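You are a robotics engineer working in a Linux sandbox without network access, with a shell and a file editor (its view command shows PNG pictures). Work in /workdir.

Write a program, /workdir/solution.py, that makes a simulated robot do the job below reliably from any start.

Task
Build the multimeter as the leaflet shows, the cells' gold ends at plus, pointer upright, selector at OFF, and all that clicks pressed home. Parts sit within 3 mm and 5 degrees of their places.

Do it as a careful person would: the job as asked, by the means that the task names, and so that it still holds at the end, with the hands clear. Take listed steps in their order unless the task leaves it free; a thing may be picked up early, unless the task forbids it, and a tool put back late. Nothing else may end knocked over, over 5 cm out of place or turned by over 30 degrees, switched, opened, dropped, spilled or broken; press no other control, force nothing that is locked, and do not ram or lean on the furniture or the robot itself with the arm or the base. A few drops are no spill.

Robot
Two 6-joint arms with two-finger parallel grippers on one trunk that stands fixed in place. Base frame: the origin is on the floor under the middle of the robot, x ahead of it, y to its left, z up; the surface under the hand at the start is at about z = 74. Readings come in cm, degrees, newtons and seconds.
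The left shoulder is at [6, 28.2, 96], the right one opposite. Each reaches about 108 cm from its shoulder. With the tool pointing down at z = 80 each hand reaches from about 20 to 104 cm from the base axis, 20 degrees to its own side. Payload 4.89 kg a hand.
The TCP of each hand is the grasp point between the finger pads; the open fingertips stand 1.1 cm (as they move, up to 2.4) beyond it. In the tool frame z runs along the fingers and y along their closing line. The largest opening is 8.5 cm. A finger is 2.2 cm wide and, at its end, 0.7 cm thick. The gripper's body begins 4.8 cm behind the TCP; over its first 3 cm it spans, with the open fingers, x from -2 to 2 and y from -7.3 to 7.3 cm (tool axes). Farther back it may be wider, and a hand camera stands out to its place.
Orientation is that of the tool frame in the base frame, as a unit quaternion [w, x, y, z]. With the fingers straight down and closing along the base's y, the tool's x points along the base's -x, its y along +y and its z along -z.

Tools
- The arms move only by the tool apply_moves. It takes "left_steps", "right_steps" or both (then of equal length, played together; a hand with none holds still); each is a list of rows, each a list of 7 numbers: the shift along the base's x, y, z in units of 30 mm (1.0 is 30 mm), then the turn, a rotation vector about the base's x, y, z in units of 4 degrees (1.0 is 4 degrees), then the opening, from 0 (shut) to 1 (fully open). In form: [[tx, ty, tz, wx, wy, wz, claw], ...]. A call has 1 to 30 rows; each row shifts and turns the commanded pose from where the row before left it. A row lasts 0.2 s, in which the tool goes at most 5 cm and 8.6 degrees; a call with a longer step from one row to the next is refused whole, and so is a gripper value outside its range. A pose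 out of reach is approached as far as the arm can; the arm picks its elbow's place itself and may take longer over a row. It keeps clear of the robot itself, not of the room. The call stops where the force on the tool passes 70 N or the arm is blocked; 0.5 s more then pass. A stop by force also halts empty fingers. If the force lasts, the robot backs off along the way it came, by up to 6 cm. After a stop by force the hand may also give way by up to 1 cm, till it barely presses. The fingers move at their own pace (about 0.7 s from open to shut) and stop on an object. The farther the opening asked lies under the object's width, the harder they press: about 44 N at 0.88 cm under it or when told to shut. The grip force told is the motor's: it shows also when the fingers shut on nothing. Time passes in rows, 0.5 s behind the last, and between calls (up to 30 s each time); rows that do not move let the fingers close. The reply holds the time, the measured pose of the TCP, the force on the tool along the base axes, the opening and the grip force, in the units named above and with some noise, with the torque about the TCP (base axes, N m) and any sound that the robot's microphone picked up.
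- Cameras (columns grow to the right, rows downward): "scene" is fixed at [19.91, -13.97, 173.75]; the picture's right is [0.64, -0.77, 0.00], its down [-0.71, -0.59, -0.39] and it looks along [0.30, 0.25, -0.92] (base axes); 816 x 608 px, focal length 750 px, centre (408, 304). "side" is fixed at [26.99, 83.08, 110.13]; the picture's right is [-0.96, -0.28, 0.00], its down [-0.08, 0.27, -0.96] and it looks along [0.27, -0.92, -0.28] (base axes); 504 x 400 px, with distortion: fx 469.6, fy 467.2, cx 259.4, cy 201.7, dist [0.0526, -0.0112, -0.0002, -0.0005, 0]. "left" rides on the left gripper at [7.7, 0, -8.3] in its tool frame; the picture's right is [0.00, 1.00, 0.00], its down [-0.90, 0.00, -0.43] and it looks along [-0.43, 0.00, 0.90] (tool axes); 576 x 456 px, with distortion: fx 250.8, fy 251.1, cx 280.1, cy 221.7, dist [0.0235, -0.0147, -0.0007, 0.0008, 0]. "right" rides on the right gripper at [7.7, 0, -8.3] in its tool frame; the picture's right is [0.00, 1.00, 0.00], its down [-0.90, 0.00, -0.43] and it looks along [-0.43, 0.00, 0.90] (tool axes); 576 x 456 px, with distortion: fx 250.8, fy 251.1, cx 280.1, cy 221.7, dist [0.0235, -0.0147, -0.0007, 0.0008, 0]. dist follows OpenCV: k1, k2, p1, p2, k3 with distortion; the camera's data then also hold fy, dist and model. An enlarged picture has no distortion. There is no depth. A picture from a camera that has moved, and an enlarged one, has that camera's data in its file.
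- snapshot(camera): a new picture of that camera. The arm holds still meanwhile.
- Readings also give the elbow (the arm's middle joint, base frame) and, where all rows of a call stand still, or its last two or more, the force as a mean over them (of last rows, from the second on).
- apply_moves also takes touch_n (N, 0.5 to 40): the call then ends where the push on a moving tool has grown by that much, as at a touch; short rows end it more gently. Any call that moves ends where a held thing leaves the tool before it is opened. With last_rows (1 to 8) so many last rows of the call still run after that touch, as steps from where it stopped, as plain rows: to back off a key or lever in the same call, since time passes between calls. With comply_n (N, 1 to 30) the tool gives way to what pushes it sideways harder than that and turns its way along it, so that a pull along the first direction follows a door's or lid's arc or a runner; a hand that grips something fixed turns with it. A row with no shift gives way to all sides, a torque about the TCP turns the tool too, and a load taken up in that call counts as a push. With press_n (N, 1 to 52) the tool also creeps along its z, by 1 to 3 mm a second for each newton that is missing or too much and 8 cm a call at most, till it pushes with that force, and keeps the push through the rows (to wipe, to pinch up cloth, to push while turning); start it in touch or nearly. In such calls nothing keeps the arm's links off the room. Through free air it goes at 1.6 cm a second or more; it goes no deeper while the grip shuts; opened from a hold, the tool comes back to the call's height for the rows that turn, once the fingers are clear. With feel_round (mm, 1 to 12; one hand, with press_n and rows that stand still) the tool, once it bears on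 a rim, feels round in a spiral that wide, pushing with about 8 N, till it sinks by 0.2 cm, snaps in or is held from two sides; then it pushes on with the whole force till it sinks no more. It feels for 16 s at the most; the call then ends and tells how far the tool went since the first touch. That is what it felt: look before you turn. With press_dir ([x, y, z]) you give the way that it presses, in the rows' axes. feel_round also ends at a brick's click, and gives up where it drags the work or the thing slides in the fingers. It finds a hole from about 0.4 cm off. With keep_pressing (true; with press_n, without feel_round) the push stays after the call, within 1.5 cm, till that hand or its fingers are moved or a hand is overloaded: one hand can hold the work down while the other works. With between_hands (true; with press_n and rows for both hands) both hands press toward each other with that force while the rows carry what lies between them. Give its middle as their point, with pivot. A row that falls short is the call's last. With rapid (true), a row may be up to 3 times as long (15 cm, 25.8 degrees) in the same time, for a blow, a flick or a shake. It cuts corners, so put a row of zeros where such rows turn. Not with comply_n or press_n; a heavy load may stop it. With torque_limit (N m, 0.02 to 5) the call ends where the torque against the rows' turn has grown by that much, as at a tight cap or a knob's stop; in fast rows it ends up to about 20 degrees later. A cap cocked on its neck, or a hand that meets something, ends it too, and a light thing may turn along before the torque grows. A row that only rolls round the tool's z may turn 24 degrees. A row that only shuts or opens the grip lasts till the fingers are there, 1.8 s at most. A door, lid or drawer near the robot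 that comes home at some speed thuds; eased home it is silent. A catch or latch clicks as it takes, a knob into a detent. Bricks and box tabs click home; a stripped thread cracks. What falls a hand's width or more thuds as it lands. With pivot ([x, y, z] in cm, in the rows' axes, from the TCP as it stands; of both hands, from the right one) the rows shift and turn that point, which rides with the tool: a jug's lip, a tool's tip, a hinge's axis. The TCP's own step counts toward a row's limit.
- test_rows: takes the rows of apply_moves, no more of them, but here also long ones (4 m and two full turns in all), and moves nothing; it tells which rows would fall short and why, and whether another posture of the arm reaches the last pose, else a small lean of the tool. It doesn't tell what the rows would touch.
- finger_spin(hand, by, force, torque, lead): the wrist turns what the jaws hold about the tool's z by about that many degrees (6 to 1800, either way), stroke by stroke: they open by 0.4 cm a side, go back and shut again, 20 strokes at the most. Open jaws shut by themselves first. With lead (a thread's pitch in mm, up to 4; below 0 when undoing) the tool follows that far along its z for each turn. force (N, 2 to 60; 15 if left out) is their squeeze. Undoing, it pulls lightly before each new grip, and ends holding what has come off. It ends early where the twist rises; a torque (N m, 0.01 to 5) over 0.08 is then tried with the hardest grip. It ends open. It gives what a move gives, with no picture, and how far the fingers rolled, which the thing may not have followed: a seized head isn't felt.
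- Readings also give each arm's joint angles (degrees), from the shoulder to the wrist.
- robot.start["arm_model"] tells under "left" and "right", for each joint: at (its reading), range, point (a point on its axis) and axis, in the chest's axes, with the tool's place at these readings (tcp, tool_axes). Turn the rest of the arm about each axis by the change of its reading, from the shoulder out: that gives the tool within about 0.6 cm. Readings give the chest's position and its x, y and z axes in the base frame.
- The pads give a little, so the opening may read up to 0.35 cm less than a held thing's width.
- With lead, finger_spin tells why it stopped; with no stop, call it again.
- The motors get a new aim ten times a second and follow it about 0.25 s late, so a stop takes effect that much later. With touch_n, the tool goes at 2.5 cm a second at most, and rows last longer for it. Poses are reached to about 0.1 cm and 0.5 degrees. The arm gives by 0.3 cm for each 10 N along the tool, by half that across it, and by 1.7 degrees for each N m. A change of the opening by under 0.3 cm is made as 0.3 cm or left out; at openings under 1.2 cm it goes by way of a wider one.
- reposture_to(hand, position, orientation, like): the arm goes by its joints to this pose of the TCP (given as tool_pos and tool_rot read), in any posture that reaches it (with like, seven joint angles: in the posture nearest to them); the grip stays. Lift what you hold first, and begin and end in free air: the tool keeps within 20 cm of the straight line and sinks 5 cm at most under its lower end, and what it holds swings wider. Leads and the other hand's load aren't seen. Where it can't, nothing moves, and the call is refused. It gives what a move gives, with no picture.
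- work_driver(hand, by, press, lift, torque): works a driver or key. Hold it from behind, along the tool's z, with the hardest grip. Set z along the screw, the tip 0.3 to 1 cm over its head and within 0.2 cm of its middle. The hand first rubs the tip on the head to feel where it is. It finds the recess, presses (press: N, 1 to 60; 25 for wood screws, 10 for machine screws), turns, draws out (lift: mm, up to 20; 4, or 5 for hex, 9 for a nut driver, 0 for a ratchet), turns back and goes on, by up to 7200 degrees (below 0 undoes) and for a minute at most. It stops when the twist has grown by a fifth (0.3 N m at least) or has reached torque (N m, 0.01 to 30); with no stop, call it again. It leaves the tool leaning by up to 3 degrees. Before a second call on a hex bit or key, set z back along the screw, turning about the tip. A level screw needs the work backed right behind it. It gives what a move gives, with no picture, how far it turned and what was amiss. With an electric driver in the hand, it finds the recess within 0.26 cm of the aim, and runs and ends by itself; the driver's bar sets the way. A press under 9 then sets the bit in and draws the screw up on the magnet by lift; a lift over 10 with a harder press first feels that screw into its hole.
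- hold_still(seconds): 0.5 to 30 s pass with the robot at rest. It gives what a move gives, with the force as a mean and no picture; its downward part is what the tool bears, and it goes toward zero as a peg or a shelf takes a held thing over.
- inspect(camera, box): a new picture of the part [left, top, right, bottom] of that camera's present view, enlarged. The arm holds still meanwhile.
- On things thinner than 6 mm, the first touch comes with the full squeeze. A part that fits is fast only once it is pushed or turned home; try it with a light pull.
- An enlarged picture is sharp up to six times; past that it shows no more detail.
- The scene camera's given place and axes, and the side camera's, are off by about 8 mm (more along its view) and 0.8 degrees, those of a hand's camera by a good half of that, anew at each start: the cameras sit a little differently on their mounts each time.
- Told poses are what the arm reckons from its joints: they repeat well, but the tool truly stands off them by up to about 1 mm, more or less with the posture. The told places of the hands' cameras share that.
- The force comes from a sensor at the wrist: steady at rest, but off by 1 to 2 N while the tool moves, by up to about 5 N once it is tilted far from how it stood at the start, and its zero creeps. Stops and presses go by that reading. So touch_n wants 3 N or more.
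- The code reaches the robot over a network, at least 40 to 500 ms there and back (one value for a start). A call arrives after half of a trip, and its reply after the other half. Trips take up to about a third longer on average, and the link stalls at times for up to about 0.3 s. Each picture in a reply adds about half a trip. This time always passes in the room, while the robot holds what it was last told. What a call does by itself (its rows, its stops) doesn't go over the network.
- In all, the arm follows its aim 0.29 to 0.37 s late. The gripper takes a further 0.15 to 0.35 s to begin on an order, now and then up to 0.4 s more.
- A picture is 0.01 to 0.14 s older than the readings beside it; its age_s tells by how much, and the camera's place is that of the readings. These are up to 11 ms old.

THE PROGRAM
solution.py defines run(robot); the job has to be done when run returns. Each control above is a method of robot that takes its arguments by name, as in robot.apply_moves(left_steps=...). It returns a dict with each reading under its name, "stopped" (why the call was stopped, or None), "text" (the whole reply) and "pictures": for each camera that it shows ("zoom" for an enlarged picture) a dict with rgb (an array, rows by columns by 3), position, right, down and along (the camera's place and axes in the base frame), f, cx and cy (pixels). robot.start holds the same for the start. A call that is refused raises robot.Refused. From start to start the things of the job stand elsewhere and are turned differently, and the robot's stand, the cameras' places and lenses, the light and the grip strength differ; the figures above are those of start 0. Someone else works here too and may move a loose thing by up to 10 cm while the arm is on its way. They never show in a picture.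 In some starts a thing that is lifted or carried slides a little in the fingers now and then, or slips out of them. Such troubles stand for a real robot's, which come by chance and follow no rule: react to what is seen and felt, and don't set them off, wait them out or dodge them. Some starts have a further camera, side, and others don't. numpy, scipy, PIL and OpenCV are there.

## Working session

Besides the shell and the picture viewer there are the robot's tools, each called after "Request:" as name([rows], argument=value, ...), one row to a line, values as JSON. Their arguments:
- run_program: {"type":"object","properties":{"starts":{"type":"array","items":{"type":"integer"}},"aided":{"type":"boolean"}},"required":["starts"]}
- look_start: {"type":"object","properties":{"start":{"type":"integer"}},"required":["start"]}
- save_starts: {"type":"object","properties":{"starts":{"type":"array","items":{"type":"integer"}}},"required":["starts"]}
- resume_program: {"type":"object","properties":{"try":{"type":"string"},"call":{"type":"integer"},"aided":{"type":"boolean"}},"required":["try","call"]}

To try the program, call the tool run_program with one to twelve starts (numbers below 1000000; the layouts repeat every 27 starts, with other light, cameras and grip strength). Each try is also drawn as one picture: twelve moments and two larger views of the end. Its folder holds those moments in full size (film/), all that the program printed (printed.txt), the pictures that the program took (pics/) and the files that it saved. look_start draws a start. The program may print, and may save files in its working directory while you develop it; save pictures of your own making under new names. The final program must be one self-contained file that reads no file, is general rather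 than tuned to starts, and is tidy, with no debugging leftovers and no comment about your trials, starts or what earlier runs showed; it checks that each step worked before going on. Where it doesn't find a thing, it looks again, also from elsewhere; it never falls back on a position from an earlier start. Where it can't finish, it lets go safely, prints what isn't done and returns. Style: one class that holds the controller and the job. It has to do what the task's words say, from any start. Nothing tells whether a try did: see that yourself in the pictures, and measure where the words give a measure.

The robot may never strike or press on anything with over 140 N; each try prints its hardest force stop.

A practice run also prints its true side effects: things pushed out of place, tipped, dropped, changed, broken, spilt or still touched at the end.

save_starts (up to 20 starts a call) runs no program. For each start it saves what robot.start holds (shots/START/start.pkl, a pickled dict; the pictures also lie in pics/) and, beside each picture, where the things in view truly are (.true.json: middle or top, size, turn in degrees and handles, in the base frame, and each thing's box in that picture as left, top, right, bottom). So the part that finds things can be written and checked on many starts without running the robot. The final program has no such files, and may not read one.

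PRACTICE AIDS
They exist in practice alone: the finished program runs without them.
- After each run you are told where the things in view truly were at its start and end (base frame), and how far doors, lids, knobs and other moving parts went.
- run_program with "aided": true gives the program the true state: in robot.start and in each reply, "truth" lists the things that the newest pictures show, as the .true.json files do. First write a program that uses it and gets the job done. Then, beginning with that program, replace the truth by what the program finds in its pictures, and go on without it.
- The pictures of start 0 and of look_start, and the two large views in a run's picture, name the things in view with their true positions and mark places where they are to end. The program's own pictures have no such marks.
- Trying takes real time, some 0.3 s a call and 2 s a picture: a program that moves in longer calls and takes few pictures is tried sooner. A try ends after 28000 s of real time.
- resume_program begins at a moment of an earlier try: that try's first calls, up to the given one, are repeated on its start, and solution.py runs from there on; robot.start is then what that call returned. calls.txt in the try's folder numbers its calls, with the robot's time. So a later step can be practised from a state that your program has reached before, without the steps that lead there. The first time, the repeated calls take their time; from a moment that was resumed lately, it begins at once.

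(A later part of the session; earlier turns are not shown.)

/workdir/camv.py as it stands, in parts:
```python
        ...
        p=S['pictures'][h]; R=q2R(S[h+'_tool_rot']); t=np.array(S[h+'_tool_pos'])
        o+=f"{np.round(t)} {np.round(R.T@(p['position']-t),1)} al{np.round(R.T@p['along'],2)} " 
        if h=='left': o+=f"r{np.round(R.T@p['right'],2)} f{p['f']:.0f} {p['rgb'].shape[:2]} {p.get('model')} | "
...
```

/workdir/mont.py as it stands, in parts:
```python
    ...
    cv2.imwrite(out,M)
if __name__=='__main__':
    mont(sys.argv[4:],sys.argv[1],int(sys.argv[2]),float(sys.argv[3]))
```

Request:
run_program(starts=[15,16,17,18,19,20,21,22,23,24,25,26], aided=true)

```text
start 15: the program ran to its end; ended at 26 s after 22 calls; force stops 0; side effects: none; picture: runs/011_start15/film.png
truly, at the start (base frame, cm): meter case middle [52.5, -4.9, 76.3], turned -89.0 degrees; block battery middle [40.3, 3.7, 76.2], turned 99.0 degrees; switch rotor middle [38.2, -9.9, 75.5], turned -51.0 degrees; scale plate middle [54.7, 20.7, 76.3], turned -89.0 degrees; round cell middle [34.5, 21.2, 75.6], turned -54.0 degrees; round cell middle [34.6, 2.7, 75.6], turned -179.0 degrees; battery cover middle [61.7, 11.3, 77.0], turned -94.0 degrees; range board middle [47.3, 20.5, 77.8], turned -89.0 degrees; meter fuse middle [51.8, -33.1, 75.2], turned -160.0 degrees; buzzer middle [32.4, -21.6, 74.7], turned -86.0 degrees; zero trimmer middle [65.7, -10.3, 75.6], turned 26.0 degrees; range panel middle [51.8, -19.9, 76.5], turned -92.0 degrees; range selector middle [45.7, -28.9, 75.9], turned -96.0 degrees; zero wheel middle [61.9, -31.2, 75.6], turned 105.0 degrees; red jack middle [56.4, -36.8, 75.6], turned 148.0 degrees; black jack middle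 [65.2, -31.6, 75.6], turned -93.0 degrees
truly, at the end (base frame, cm): meter case middle [52.5, -4.9, 76.3], turned -89.0 degrees; block battery middle [40.3, 3.7, 76.2], turned 99.0 degrees; switch rotor middle [38.2, -9.9, 75.5], turned -51.0 degrees; scale plate middle [54.7, 20.7, 76.3], turned -89.0 degrees; round cell middle [34.5, 21.2, 75.6], turned -54.0 degrees; round cell middle [34.6, 2.7, 75.6], turned -179.0 degrees; battery cover middle [61.7, 11.3, 77.0], turned -94.0 degrees; range board middle [47.3, 20.5, 77.8], turned -89.0 degrees; meter fuse middle [51.8, -33.1, 75.2], turned -160.0 degrees; buzzer middle [32.4, -21.6, 74.7], turned -86.0 degrees; zero trimmer middle [65.7, -10.3, 75.6], turned 26.0 degrees; range panel middle [51.8, -19.9, 76.5], turned -92.0 degrees; range selector middle [45.7, -28.9, 75.9], turned -96.0 degrees; zero wheel middle [61.9, -31.2, 75.6], turned 105.0 degrees; red jack middle [56.4, -36.8, 75.6], turned 148.0 degrees; black jack middle [65.2, -31.6, 75.6], turned -93.0 degrees

start 16: the program ran to its end; ended at 27 s after 22 calls; force stops 0; side effects: none; picture: runs/011_start16/film.png
truly, at the start (base frame, cm): meter case middle [48.1, -0.5, 76.3], turned -91.0 degrees; block battery middle [46.7, 15.2, 76.2], turned 72.0 degrees; switch rotor middle [33.2, -4.4, 75.5], turned -75.0 degrees; scale plate middle [51.4, 25.0, 76.3], turned -91.0 degrees; round cell middle [33.5, 27.5, 76.0], turned 1.0 degrees; round cell middle [31.9, 15.6, 75.6], turned -84.0 degrees; battery cover middle [58.0, 15.3, 77.0], turned -96.0 degrees; range board middle [44.0, 25.1, 77.8], turned -91.0 degrees; meter fuse middle [30.6, 6.9, 75.2], turned 166.0 degrees; buzzer middle [33.6, -10.1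, 75.6], turned 90.0 degrees; zero trimmer middle [50.7, -30.9, 75.6], turned -21.0 degrees; range panel middle [46.8, -15.5, 76.5], turned -95.0 degrees; range selector middle [56.3, -27.3, 75.9], turned -127.0 degrees; zero wheel middle [39.1, -25.6, 75.6], turned 42.0 degrees; red jack middle [28.3, -28.7, 75.6], turned 150.0 degrees; black jack middle [41.5, -31.8, 75.6], turned 94.0 degrees
truly, at the end (base frame, cm): meter case middle [48.1, -0.5, 76.3], turned -91.0 degrees; block battery middle [46.7, 15.2, 76.2], turned 72.0 degrees; switch rotor middle [33.2, -4.4, 75.5], turned -75.0 degrees; scale plate middle [51.4, 25.0, 76.3], turned -91.0 degrees; round cell middle [33.5, 27.5, 76.0], turned 1.0 degrees; round cell middle [31.9, 15.6, 75.6], turned -84.0 degrees; battery cover middle [58.0, 15.3, 77.0], turned -96.0 degrees; range board middle [44.0, 25.1, 77.8], turned -91.0 degrees; meter fuse middle [30.6, 6.9, 75.2], turned 166.0 degrees; buzzer middle [33.6, -10.1, 75.6], turned 90.0 degrees; zero trimmer middle [50.7, -30.9, 75.6], turned -21.0 degrees; range panel middle [46.8, -15.5, 76.5], turned -95.0 degrees; range selector middle [56.3, -27.3, 75.9], turned -127.0 degrees; zero wheel middle [39.1, -25.6, 75.6], turned 42.0 degrees; red jack middle [28.3, -28.7, 75.6], turned 150.0 degrees; black jack middle [41.5, -31.8, 75.6], turned 94.0 degrees

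start 17: the program ran to its end; ended at 21 s after 22 calls; force stops 0; side effects: none; picture: runs/011_start17/film.png
truly, at the start (base frame, cm): meter case middle [49.3, -4.4, 76.3], turned -89.0 degrees; block battery middle [43.4, 12.8, 76.2], turned -12.0 degrees; switch rotor middle [29.6, -13.5, 75.2], turned 14.0 degrees; scale plate middle [51.7, 21.1, 76.3], turned -89.0 degrees; round cell middle [25.9, 15.3, 74.7], turned -98.0 degrees; round cell middle [32.1, 7.1, 75.6], turned 122.0 degrees; battery cover middle [58.6, 11.7, 77.0], turned -94.0 degrees; range board middle [44.3, 21.0, 77.8], turned -89.0 degrees; meter fuse middle [37.0, -32.2, 75.2], turned 118.0 degrees; buzzer middle [41.9, -27.5, 75.6], turned -137.0 degrees; zero trimmer middle [42.3, -14.3, 75.6], turned 16.0 degrees; range panel middle [48.5, -19.4, 76.5], turned -93.0 degrees; range selector middle [48.0, -35.0, 75.9], turned 87.0 degrees; zero wheel middle [57.8, -32.7, 75.6], turned -130.0 degrees; red jack middle [46.0, -39.6, 74.7], turned 124.0 degrees; black jack middle [63.0, -29.5, 75.6], turned -103.0 degrees
truly, at the end (base frame, cm): meter case middle [49.3, -4.4, 76.3], turned -89.0 degrees; block battery middle [43.4, 12.8, 76.2], turned -12.0 degrees; switch rotor middle [29.6, -13.5, 75.2], turned 14.0 degrees; scale plate middle [51.7, 21.1, 76.3], turned -89.0 degrees; round cell middle [25.9, 15.3, 74.7], turned -98.0 degrees; round cell middle [32.1, 7.1, 75.6], turned 122.0 degrees; battery cover middle [58.6, 11.7, 77.0], turned -94.0 degrees; range board middle [44.3, 21.0, 77.8], turned -89.0 degrees; meter fuse middle [37.0, -32.2, 75.2], turned 118.0 degrees; buzzer middle [41.9, -27.5, 75.6], turned -137.0 degrees; zero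 trimmer middle [42.3, -14.3, 75.6], turned 16.0 degrees; range panel middle [48.5, -19.4, 76.5], turned -93.0 degrees; range selector middle [48.0, -35.0, 75.9], turned 87.0 degrees; zero wheel middle [57.8, -32.7, 75.6], turned -130.0 degrees; red jack middle [46.0, -39.6, 74.7], turned 124.0 degrees; black jack middle [63.0, -29.5, 75.6], turned -103.0 degrees

start 18: the program ran to its end; ended at 18 s after 22 calls; force stops 0; side effects: none; picture: runs/011_start18/film.png
truly, at the start (base frame, cm): meter case middle [44.1, 4.0, 76.3], turned -90.0 degrees; block battery middle [36.2, 13.3, 76.2], turned -174.0 degrees; switch rotor middle [35.4, -28.1, 75.5], turned -2.0 degrees; scale plate middle [46.8, 29.5, 76.3], turned -90.0 degrees; round cell middle [27.8, 34.2, 75.6], turned -137.0 degrees; round cell middle [25.9, 25.9, 75.6], turned -54.0 degrees; battery cover middle [53.6, 20.0, 77.0], turned -95.0 degrees; range board middle [39.4, 29.5, 77.8], turned -90.0 degrees; meter fuse middle [22.0, 16.3, 74.3], turned -114.0 degrees; buzzer middle [23.1, 21.0, 74.7], turned 167.0 degrees; zero trimmer middle [43.7, -28.8, 75.6], turned -75.0 degrees; range panel middle [43.1, -11.0, 76.5], turned -93.0 degrees; range selector middle [50.0, -21.4, 75.9], turned -174.0 degrees; zero wheel middle [37.1, -19.9, 75.6], turned -94.0 degrees; red jack middle [22.2, -13.6, 74.7], turned -111.0 degrees; black jack middle [27.3, -4.4, 75.6], turned -72.0 degrees
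truly, at the end (base frame, cm): meter case middle [44.1, 4.0, 76.3], turned -90.0 degrees; block battery middle [36.2, 13.3, 76.2], turned -174.0 degrees; switch rotor middle [35.4, -28.1, 75.5], turned -2.0 degrees; scale plate middle [46.8, 29.5, 76.3], turned -90.0 degrees; round cell middle [27.8, 34.2, 75.6], turned -137.0 degrees; round cell middle [25.9, 25.9, 75.6], turned -54.0 degrees; battery cover middle [53.6, 20.0, 77.0], turned -95.0 degrees; range board middle [39.4, 29.5, 77.8], turned -90.0 degrees; meter fuse middle [22.0, 16.3, 74.3], turned -114.0 degrees; buzzer middle [23.1, 21.0, 74.7], turned 167.0 degrees; zero trimmer middle [43.7, -28.8, 75.6], turned -75.0 degrees; range panel middle [43.1, -11.0, 76.5], turned -93.0 degrees; range selector middle [50.0, -21.4, 75.9], turned -174.0 degrees; zero wheel middle [37.1, -19.9, 75.6], turned -94.0 degrees; red jack middle [22.2, -13.6, 74.7], turned -111.0 degrees; black jack middle [27.3, -4.4, 75.6], turned -72.0 degrees

start 19: the program ran to its end; ended at 32 s after 22 calls; force stops 0; side effects: none; picture: runs/011_start19/film.png
truly, at the start (base frame, cm): meter case middle [54.1, 4.0, 76.3], turned -90.0 degrees; block battery middle [45.9, 19.4, 76.2], turned -84.0 degrees; switch rotor middle [34.0, -19.5, 75.1], turned 103.0 degrees; scale plate middle [56.8, 29.5, 76.3], turned -90.0 degrees; round cell middle [37.4, 28.8, 75.9], turned 176.0 degrees; round cell middle [35.5, 20.2, 75.6], turned -66.0 degrees; battery cover middle [63.6, 20.0, 77.0], turned -95.0 degrees; range board middle [49.4, 29.5, 77.8], turned -90.0 degrees; meter fuse middle [31.1, 19.1, 74.3], turned 38.0 degrees; buzzer middle [38.5, -2.2, 75.6], turned -134.0 degrees; zero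 trimmer middle [39.3, 6.6, 75.6], turned -20.0 degrees; range panel middle [53.1, -11.0, 76.5], turned -93.0 degrees; range selector middle [63.3, -25.5, 75.9], turned 76.0 degrees; zero wheel middle [31.8, -6.9, 74.7], turned -160.0 degrees; red jack middle [37.9, 9.9, 75.6], turned 87.0 degrees; black jack middle [36.7, 2.6, 75.6], turned 8.0 degrees
truly, at the end (base frame, cm): meter case middle [54.1, 4.0, 76.3], turned -90.0 degrees; block battery middle [45.9, 19.4, 76.2], turned -84.0 degrees; switch rotor middle [34.0, -19.5, 75.1], turned 103.0 degrees; scale plate middle [56.8, 29.5, 76.3], turned -90.0 degrees; round cell middle [37.4, 28.8, 75.9], turned 176.0 degrees; round cell middle [35.5, 20.2, 75.6], turned -66.0 degrees; battery cover middle [63.6, 20.0, 77.0], turned -95.0 degrees; range board middle [49.4, 29.5, 77.8], turned -90.0 degrees; meter fuse middle [31.1, 19.1, 74.3], turned 38.0 degrees; buzzer middle [38.5, -2.2, 75.6], turned -134.0 degrees; zero trimmer middle [39.3, 6.6, 75.6], turned -20.0 degrees; range panel middle [53.1, -11.0, 76.5], turned -93.0 degrees; range selector middle [63.3, -25.5, 75.9], turned 76.0 degrees; zero wheel middle [31.8, -6.9, 74.7], turned -160.0 degrees; red jack middle [37.9, 9.9, 75.6], turned 87.0 degrees; black jack middle [36.7, 2.6, 75.6], turned 8.0 degrees

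start 20: the program ran to its end; ended at 27 s after 22 calls; force stops 0; side effects: none; picture: runs/011_start20/film.png
truly, at the start (base frame, cm): meter case middle [48.4, -0.2, 76.3], turned -90.0 degrees; block battery middle [43.9, 10.4, 76.2], turned 86.0 degrees; switch rotor middle [37.7, -28.7, 75.5], turned 91.0 degrees; scale plate middle [51.1, 25.3, 76.3], turned -90.0 degrees; round cell middle [29.3, 21.7, 75.6], turned -140.0 degrees; round cell middle [29.3, 16.3, 75.6], turned 179.0 degrees; battery cover middle [57.9, 15.7, 77.0], turned -95.0 degrees; range board middle [43.7, 25.3, 77.8], turned -90.0 degrees; meter fuse middle [26.9, -31.8, 74.3], turned 106.0 degrees; buzzer middle [59.2, -13.5, 75.6], turned -135.0 degrees; zero trimmer middle [52.7, -12.3, 75.6], turned 24.0 degrees; range panel middle [47.4, -15.2, 76.5], turned -94.0 degrees; range selector middle [59.5, -24.1, 75.9], turned -167.0 degrees; zero wheel middle [42.2, -19.3, 75.6], turned -175.0 degrees; red jack middle [33.9, -32.9, 75.6], turned -14.0 degrees; black jack middle [54.4, -16.6, 75.6], turned -87.0 degrees
truly, at the end (base frame, cm): meter case middle [48.4, -0.2, 76.3], turned -90.0 degrees; block battery middle [43.9, 10.4, 76.2], turned 86.0 degrees; switch rotor middle [37.7, -28.7, 75.5], turned 91.0 degrees; scale plate middle [51.1, 25.3, 76.3], turned -90.0 degrees; round cell middle [29.3, 21.7, 75.6], turned -140.0 degrees; round cell middle [29.3, 16.3, 75.6], turned 179.0 degrees; battery cover middle [57.9, 15.7, 77.0], turned -95.0 degrees; range board middle [43.7, 25.3, 77.8], turned -90.0 degrees; meter fuse middle [26.9, -31.8, 74.3], turned 106.0 degrees; buzzer middle [59.2, -13.5, 75.6], turned -135.0 degrees;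 zero trimmer middle [52.7, -12.3, 75.6], turned 24.0 degrees; range panel middle [47.4, -15.2, 76.5], turned -94.0 degrees; range selector middle [59.5, -24.1, 75.9], turned -167.0 degrees; zero wheel middle [42.2, -19.3, 75.6], turned -175.0 degrees; red jack middle [33.9, -32.9, 75.6], turned -14.0 degrees; black jack middle [54.4, -16.6, 75.6], turned -87.0 degrees

start 21: the program ran to its end; ended at 24 s after 22 calls; force stops 0; side effects: none; picture: runs/011_start21/film.png
truly, at the start (base frame, cm): meter case middle [49.1, 4.0, 76.3], turned -90.0 degrees; block battery middle [51.6, 18.8, 76.2], turned -79.0 degrees; switch rotor middle [44.4, -28.4, 75.5], turned 165.0 degrees; scale plate middle [51.8, 29.5, 76.3], turned -90.0 degrees; round cell middle [30.2, 33.2, 75.6], turned 179.0 degrees; round cell middle [31.1, 19.6, 75.6], turned -62.0 degrees; battery cover middle [58.6, 20.0, 77.0], turned -95.0 degrees; range board middle [44.4, 29.5, 77.8], turned -90.0 degrees; meter fuse middle [39.1, -20.7, 75.2], turned -114.0 degrees; buzzer middle [50.2, -30.5, 74.7], turned -174.0 degrees; zero trimmer middle [44.2, -20.2, 75.6], turned -81.0 degrees; range panel middle [56.5, -14.9, 76.5], turned -10.0 degrees; range selector middle [61.2, -22.6, 75.9], turned 107.0 degrees; zero wheel middle [61.0, -2.5, 75.6], turned -37.0 degrees; red jack middle [39.4, -8.1, 75.6], turned 47.0 degrees; black jack middle [47.5, -19.5, 75.6], turned 166.0 degrees
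truly, at the end (base frame, cm): meter case middle [49.1, 4.0, 76.3], turned -90.0 degrees; block battery middle [51.6, 18.8, 76.2], turned -79.0 degrees; switch rotor middle [44.4, -28.4, 75.5], turned 165.0 degrees; scale plate middle [51.8, 29.5, 76.3], turned -90.0 degrees; round cell middle [30.2, 33.2, 75.6], turned 179.0 degrees; round cell middle [31.1, 19.6, 75.6], turned -62.0 degrees; battery cover middle [58.6, 20.0, 77.0], turned -95.0 degrees; range board middle [44.4, 29.5, 77.8], turned -90.0 degrees; meter fuse middle [39.1, -20.7, 75.2], turned -114.0 degrees; buzzer middle [50.2, -30.5, 74.7], turned -174.0 degrees; zero trimmer middle [44.2, -20.2, 75.6], turned -81.0 degrees; range panel middle [56.5, -14.9, 76.5], turned -10.0 degrees; range selector middle [61.2, -22.6, 75.9], turned 107.0 degrees; zero wheel middle [61.0, -2.5, 75.6], turned -37.0 degrees; red jack middle [39.4, -8.1, 75.6], turned 47.0 degrees; black jack middle [47.5, -19.5, 75.6], turned 166.0 degrees

start 22: the program ran to its end; ended at 30 s after 22 calls; force stops 0; side effects: none; picture: runs/011_start22/film.png
truly, at the start (base frame, cm): meter case middle [43.7, -1.0, 76.3], turned -89.0 degrees; block battery middle [37.9, 14.6, 76.2], turned -65.0 degrees; switch rotor middle [26.0, -0.9, 75.5], turned -158.0 degrees; scale plate middle [46.2, 24.5, 76.3], turned -89.0 degrees; round cell middle [24.8, 29.1, 75.6], turned -154.0 degrees; round cell middle [25.0, 22.1, 75.6], turned -63.0 degrees; battery cover middle [54.2, 28.0, 77.0], turned -100.0 degrees; range board middle [38.8, 24.4, 77.8], turned -89.0 degrees; meter fuse middle [55.0, -31.6, 75.2], turned 158.0 degrees; buzzer middle [37.2, -23.6, 75.6], turned -164.0 degrees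; zero trimmer middle [56.1, -7.5, 75.6], turned 0.0 degrees; range panel middle [42.8, -16.0, 76.5], turned -93.0 degrees; range selector middle [36.9, -29.5, 75.9], turned 127.0 degrees; zero wheel middle [47.8, -32.2, 75.6], turned -145.0 degrees; red jack middle [25.4, -22.9, 75.6], turned 21.0 degrees; black jack middle [43.8, -31.1, 75.6], turned -11.0 degrees
truly, at the end (base frame, cm): meter case middle [43.7, -1.0, 76.3], turned -89.0 degrees; block battery middle [37.9, 14.6, 76.2], turned -65.0 degrees; switch rotor middle [26.0, -0.9, 75.5], turned -158.0 degrees; scale plate middle [46.2, 24.5, 76.3], turned -89.0 degrees; round cell middle [24.8, 29.1, 75.6], turned -154.0 degrees; round cell middle [25.0, 22.1, 75.6], turned -63.0 degrees; battery cover middle [54.2, 28.0, 77.0], turned -100.0 degrees; range board middle [38.8, 24.4, 77.8], turned -89.0 degrees; meter fuse middle [55.0, -31.6, 75.2], turned 158.0 degrees; buzzer middle [37.2, -23.6, 75.6], turned -164.0 degrees; zero trimmer middle [56.1, -7.5, 75.6], turned 0.0 degrees; range panel middle [42.8, -16.0, 76.5], turned -93.0 degrees; range selector middle [36.9, -29.5, 75.9], turned 127.0 degrees; zero wheel middle [47.8, -32.2, 75.6], turned -145.0 degrees; red jack middle [25.4, -22.9, 75.6], turned 21.0 degrees; black jack middle [43.8, -31.1, 75.6], turned -11.0 degrees

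start 23: the program ran to its end; ended at 24 s after 22 calls; force stops 0; side effects: none; picture: runs/011_start23/film.png
truly, at the start (base frame, cm): meter case middle [54.0, -0.8, 76.3], turned 89.0 degrees; block battery middle [41.0, 11.9, 76.2], turned -85.0 degrees; switch rotor middle [28.0, -9.3, 75.2], turned -86.0 degrees; scale plate middle [50.9, 25.2, 76.3], turned -89.0 degrees; round cell middle [32.5, 28.8, 75.8], turned 101.0 degrees; round cell middle [32.9, 8.7, 75.6], turned -75.0 degrees; battery cover middle [57.9, 15.8, 77.0], turned -94.0 degrees; range board middle [43.5, 25.0, 77.8], turned -89.0 degrees; meter fuse middle [30.2, -3.1, 75.2], turned 131.0 degrees; buzzer middle [36.8, -10.4, 75.6], turned 179.0 degrees; zero trimmer middle [37.6, -7.5, 75.6], turned -179.0 degrees; range panel middle [48.1, -15.4, 76.5], turned -92.0 degrees; range selector middle [60.6, -25.8, 75.9], turned 160.0 degrees; zero wheel middle [40.7, -26.9, 75.6], turned -158.0 degrees; red jack middle [31.7, 0.7, 75.6], turned -177.0 degrees; black jack middle [51.5, -24.5, 75.6], turned 18.0 degrees
truly, at the end (base frame, cm): meter case middle [54.0, -0.8, 76.3], turned 89.0 degrees; block battery middle [41.0, 11.9, 76.2], turned -85.0 degrees; switch rotor middle [28.0, -9.3, 75.2], turned -86.0 degrees; scale plate middle [50.9, 25.2, 76.3], turned -89.0 degrees; round cell middle [32.5, 28.8, 75.8], turned 101.0 degrees; round cell middle [32.9, 8.7, 75.6], turned -75.0 degrees; battery cover middle [57.9, 15.8, 77.0], turned -94.0 degrees; range board middle [43.5, 25.0, 77.8], turned -89.0 degrees; meter fuse middle [30.2, -3.1, 75.2], turned 131.0 degrees; buzzer middle [36.8, -10.4, 75.6], turned 179.0 degrees; zero trimmer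 middle [37.6, -7.5, 75.6], turned -179.0 degrees; range panel middle [48.1, -15.4, 76.5], turned -92.0 degrees; range selector middle [60.6, -25.8, 75.9], turned 160.0 degrees; zero wheel middle [40.7, -26.9, 75.6], turned -158.0 degrees; red jack middle [31.7, 0.7, 75.6], turned -177.0 degrees; black jack middle [51.5, -24.5, 75.6], turned 18.0 degrees

start 24: the program ran to its end; ended at 28 s after 22 calls; force stops 0; side effects: none; picture: runs/011_start24/film.png
truly, at the start (base frame, cm): meter case middle [44.1, -1.0, 76.3], turned -90.0 degrees; block battery middle [31.1, 5.6, 76.2], turned -163.0 degrees; switch rotor middle [24.3, -27.9, 75.2], turned -169.0 degrees; scale plate middle [46.8, 24.5, 76.3], turned -90.0 degrees; round cell middle [25.8, 27.7, 75.6], turned 103.0 degrees; round cell middle [21.9, 20.1, 74.7], turned -85.0 degrees; battery cover middle [53.6, 15.0, 77.0], turned -95.0 degrees; range board middle [39.4, 24.5, 77.8], turned -90.0 degrees; meter fuse middle [25.7, -6.1, 75.2], turned -78.0 degrees; buzzer middle [46.4, -25.3, 75.6], turned -91.0 degrees; zero trimmer middle [38.2, -27.2, 75.6], turned 26.0 degrees; range panel middle [43.1, -16.0, 76.5], turned -93.0 degrees; range selector middle [42.7, -31.0, 75.9], turned -162.0 degrees; zero wheel middle [29.6, -2.6, 75.6], turned -3.0 degrees; red jack middle [26.4, 5.7, 75.6], turned -147.0 degrees; black jack middle [32.3, -8.6, 75.6], turned -153.0 degrees
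truly, at the end (base frame, cm): meter case middle [44.1, -1.0, 76.3], turned -90.0 degrees; block battery middle [31.1, 5.6, 76.2], turned -163.0 degrees; switch rotor middle [24.3, -27.9, 75.2], turned -169.0 degrees; scale plate middle [46.8, 24.5, 76.3], turned -90.0 degrees; round cell middle [25.8, 27.7, 75.6], turned 103.0 degrees; round cell middle [21.9, 20.1, 74.7], turned -85.0 degrees; battery cover middle [53.6, 15.0, 77.0], turned -95.0 degrees; range board middle [39.4, 24.5, 77.8], turned -90.0 degrees; meter fuse middle [25.7, -6.1, 75.2], turned -78.0 degrees; buzzer middle [46.4, -25.3, 75.6], turned -91.0 degrees; zero trimmer middle [38.2, -27.2, 75.6], turned 26.0 degrees; range panel middle [43.1, -16.0, 76.5], turned -93.0 degrees; range selector middle [42.7, -31.0, 75.9], turned -162.0 degrees; zero wheel middle [29.6, -2.6, 75.6], turned -3.0 degrees; red jack middle [26.4, 5.7, 75.6], turned -147.0 degrees; black jack middle [32.3, -8.6, 75.6], turned -153.0 degrees

start 25: the program ran to its end; ended at 33 s after 22 calls; force stops 0; side effects: none; picture: runs/011_start25/film.png
truly, at the start (base frame, cm): meter case middle [49.1, -1.0, 76.3], turned -90.0 degrees; block battery middle [43.4, 15.6, 76.2], turned 172.0 degrees; switch rotor middle [61.7, -6.4, 75.5], turned -9.0 degrees; scale plate middle [51.8, 24.5, 76.3], turned -90.0 degrees; round cell middle [27.9, 24.0, 75.2], turned -138.0 degrees; round cell middle [31.9, 14.6, 75.6], turned 101.0 degrees; battery cover middle [58.6, 15.0, 77.0], turned -95.0 degrees; range board middle [44.4, 24.5, 77.8], turned -90.0 degrees; meter fuse middle [38.4, -19.8, 75.2], turned -55.0 degrees; buzzer middle [34.2, 2.5, 75.6], turned -165.0 degrees; zero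 trimmer middle [37.5, -26.1, 75.6], turned 171.0 degrees; range panel middle [48.1, -16.0, 76.5], turned -93.0 degrees; range selector middle [61.9, -26.3, 75.9], turned 143.0 degrees; zero wheel middle [36.8, -7.5, 75.6], turned 85.0 degrees; red jack middle [47.9, -26.7, 75.6], turned -44.0 degrees; black jack middle [39.1, -31.0, 75.6], turned 33.0 degrees
truly, at the end (base frame, cm): meter case middle [49.1, -1.0, 76.3], turned -90.0 degrees; block battery middle [43.4, 15.6, 76.2], turned 172.0 degrees; switch rotor middle [61.7, -6.4, 75.5], turned -9.0 degrees; scale plate middle [51.8, 24.5, 76.3], turned -90.0 degrees; round cell middle [27.9, 24.0, 75.2], turned -138.0 degrees; round cell middle [31.9, 14.6, 75.6], turned 101.0 degrees; battery cover middle [58.6, 15.0, 77.0], turned -95.0 degrees; range board middle [44.4, 24.5, 77.8], turned -90.0 degrees; meter fuse middle [38.4, -19.8, 75.2], turned -55.0 degrees; buzzer middle [34.2, 2.5, 75.6], turned -165.0 degrees; zero trimmer middle [37.5, -26.1, 75.6], turned 171.0 degrees; range panel middle [48.1, -16.0, 76.5], turned -93.0 degrees; range selector middle [61.9, -26.3, 75.9], turned 143.0 degrees; zero wheel middle [36.8, -7.5, 75.6], turned 85.0 degrees; red jack middle [47.9, -26.7, 75.6], turned -44.0 degrees; black jack middle [39.1, -31.0, 75.6], turned 33.0 degrees

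start 26: the program ran to its end; ended at 26 s after 22 calls; force stops 0; side effects: none; picture: runs/011_start26/film.png
truly, at the start (base frame, cm): meter case middle [59.1, -1.0, 76.3], turned -90.0 degrees; block battery middle [52.1, 16.1, 76.2], turned -25.0 degrees; switch rotor middle [51.4, -11.0, 75.5], turned -21.0 degrees; scale plate middle [61.8, 24.5, 76.3], turned -90.0 degrees; round cell middle [43.2, 26.6, 76.0], turned 17.0 degrees; round cell middle [39.9, 10.1, 75.6], turned 127.0 degrees; battery cover middle [68.6, 15.0, 77.0], turned -95.0 degrees; range board middle [54.4, 24.5, 77.8], turned -90.0 degrees; meter fuse middle [51.2, -31.6, 75.2], turned 120.0 degrees; buzzer middle [47.9, -28.2, 75.6], turned -105.0 degrees; zero trimmer middle [54.1, -21.5, 75.6], turned 119.0 degrees; range panel middle [42.4, -1.3, 76.5], turned 3.0 degrees; range selector middle [73.0, -27.4, 75.8], turned -32.0 degrees; zero wheel middle [40.1, -8.7, 75.6], turned -178.0 degrees; red jack middle [48.5, -23.2, 75.6], turned -105.0 degrees; black jack middle [47.1, -17.8, 75.6], turned -129.0 degrees
truly, at the end (base frame, cm): meter case middle [59.1, -1.0, 76.3], turned -90.0 degrees; block battery middle [52.1, 16.1, 76.2], turned -25.0 degrees; switch rotor middle [51.4, -11.0, 75.5], turned -21.0 degrees; scale plate middle [61.8, 24.5, 76.3], turned -90.0 degrees; round cell middle [43.2, 26.6, 76.0], turned 17.0 degrees; round cell middle [39.9, 10.1, 75.6], turned 127.0 degrees; battery cover middle [68.6, 15.0, 77.0], turned -95.0 degrees; range board middle [54.4, 24.5, 77.8], turned -90.0 degrees; meter fuse middle [51.2, -31.6, 75.2], turned 120.0 degrees; buzzer middle [47.9, -28.2, 75.6], turned -105.0 degrees; zero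 trimmer middle [54.1, -21.5, 75.6], turned 119.0 degrees; range panel middle [42.4, -1.3, 76.5], turned 3.0 degrees; range selector middle [73.0, -27.4, 75.8], turned -32.0 degrees; zero wheel middle [40.1, -8.7, 75.6], turned -178.0 degrees; red jack middle [48.5, -23.2, 75.6], turned -105.0 degrees; black jack middle [47.1, -17.8, 75.6], turned -129.0 degrees
```

```bash
cd /workdir; cat > ortho.py <<'E'
import pickle,glob,numpy as np,cv2,sys
def rundir(s): return [d for d in sorted(glob.glob(f'runs/*_start{s}')) if glob.glob(d+'/g0_left.pkl')][-1]
def ortho(s,res=0.085):
    d=rundir(s); V=[pickle.load(open(f,'rb')) for f in sorted(glob.glob(d+'/g*.pkl'))]
    c=np.mean([v['position'] for v in V],0)
    xs=np.arange(c[0]+23,c[0]-19,-res); ys=np.arange(c[1]+41,c[1]-41,-res)
    X,Y=np.meshgrid(xs,ys,indexing='ij'); P=np.stack([X,Y,0*X+75.3],-1)
    best=np.full(X.shape,1e9); O=np.zeros(X.shape+(3,),np.uint8)
    for v in V:
        q=(P-v['position'])@np.array([v['right'],v['down'],v['along']]).T
        u=(v['cx']+v['f']*q[...,0]/q[...,2]).astype('f4'); w=(v['cy']+v['f']*q[...,1]/q[...,2]).astype('f4')
        im=v['rgb'].astype('f4'); im=np.clip(im*(140/np.percentile(im.reshape(-1,3).mean(1),75)),0,255).astype('u1')
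        o=cv2.remap(im,u,w,cv2.INTER_LINEAR); dd=np.maximum(abs(u-288)/288,abs(w-227)/227)
        m=(dd<best)&(dd<1); O[m]=o[m]; best[m]=dd[m]
    O=O[...,::-1].copy(); cv2.putText(O,str(s),(5,30),0,1,(0,255,255),2); return O
if __name__=='__main__':
    for k in range(0,27,6):
        L=[ortho(s) for s in range(k,min(27,k+6))]
        L=[cv2.resize(l,(960,490)) for l in L]
        while len(L)<6: L.append(L[0]*0)
        cv2.imwrite(f'v/o{k//6}.png',np.vstack([np.hstack(L[i:i+2]) for i in (0,2,4)]))
E
python3 ortho.py
```

```text
(no output)
```

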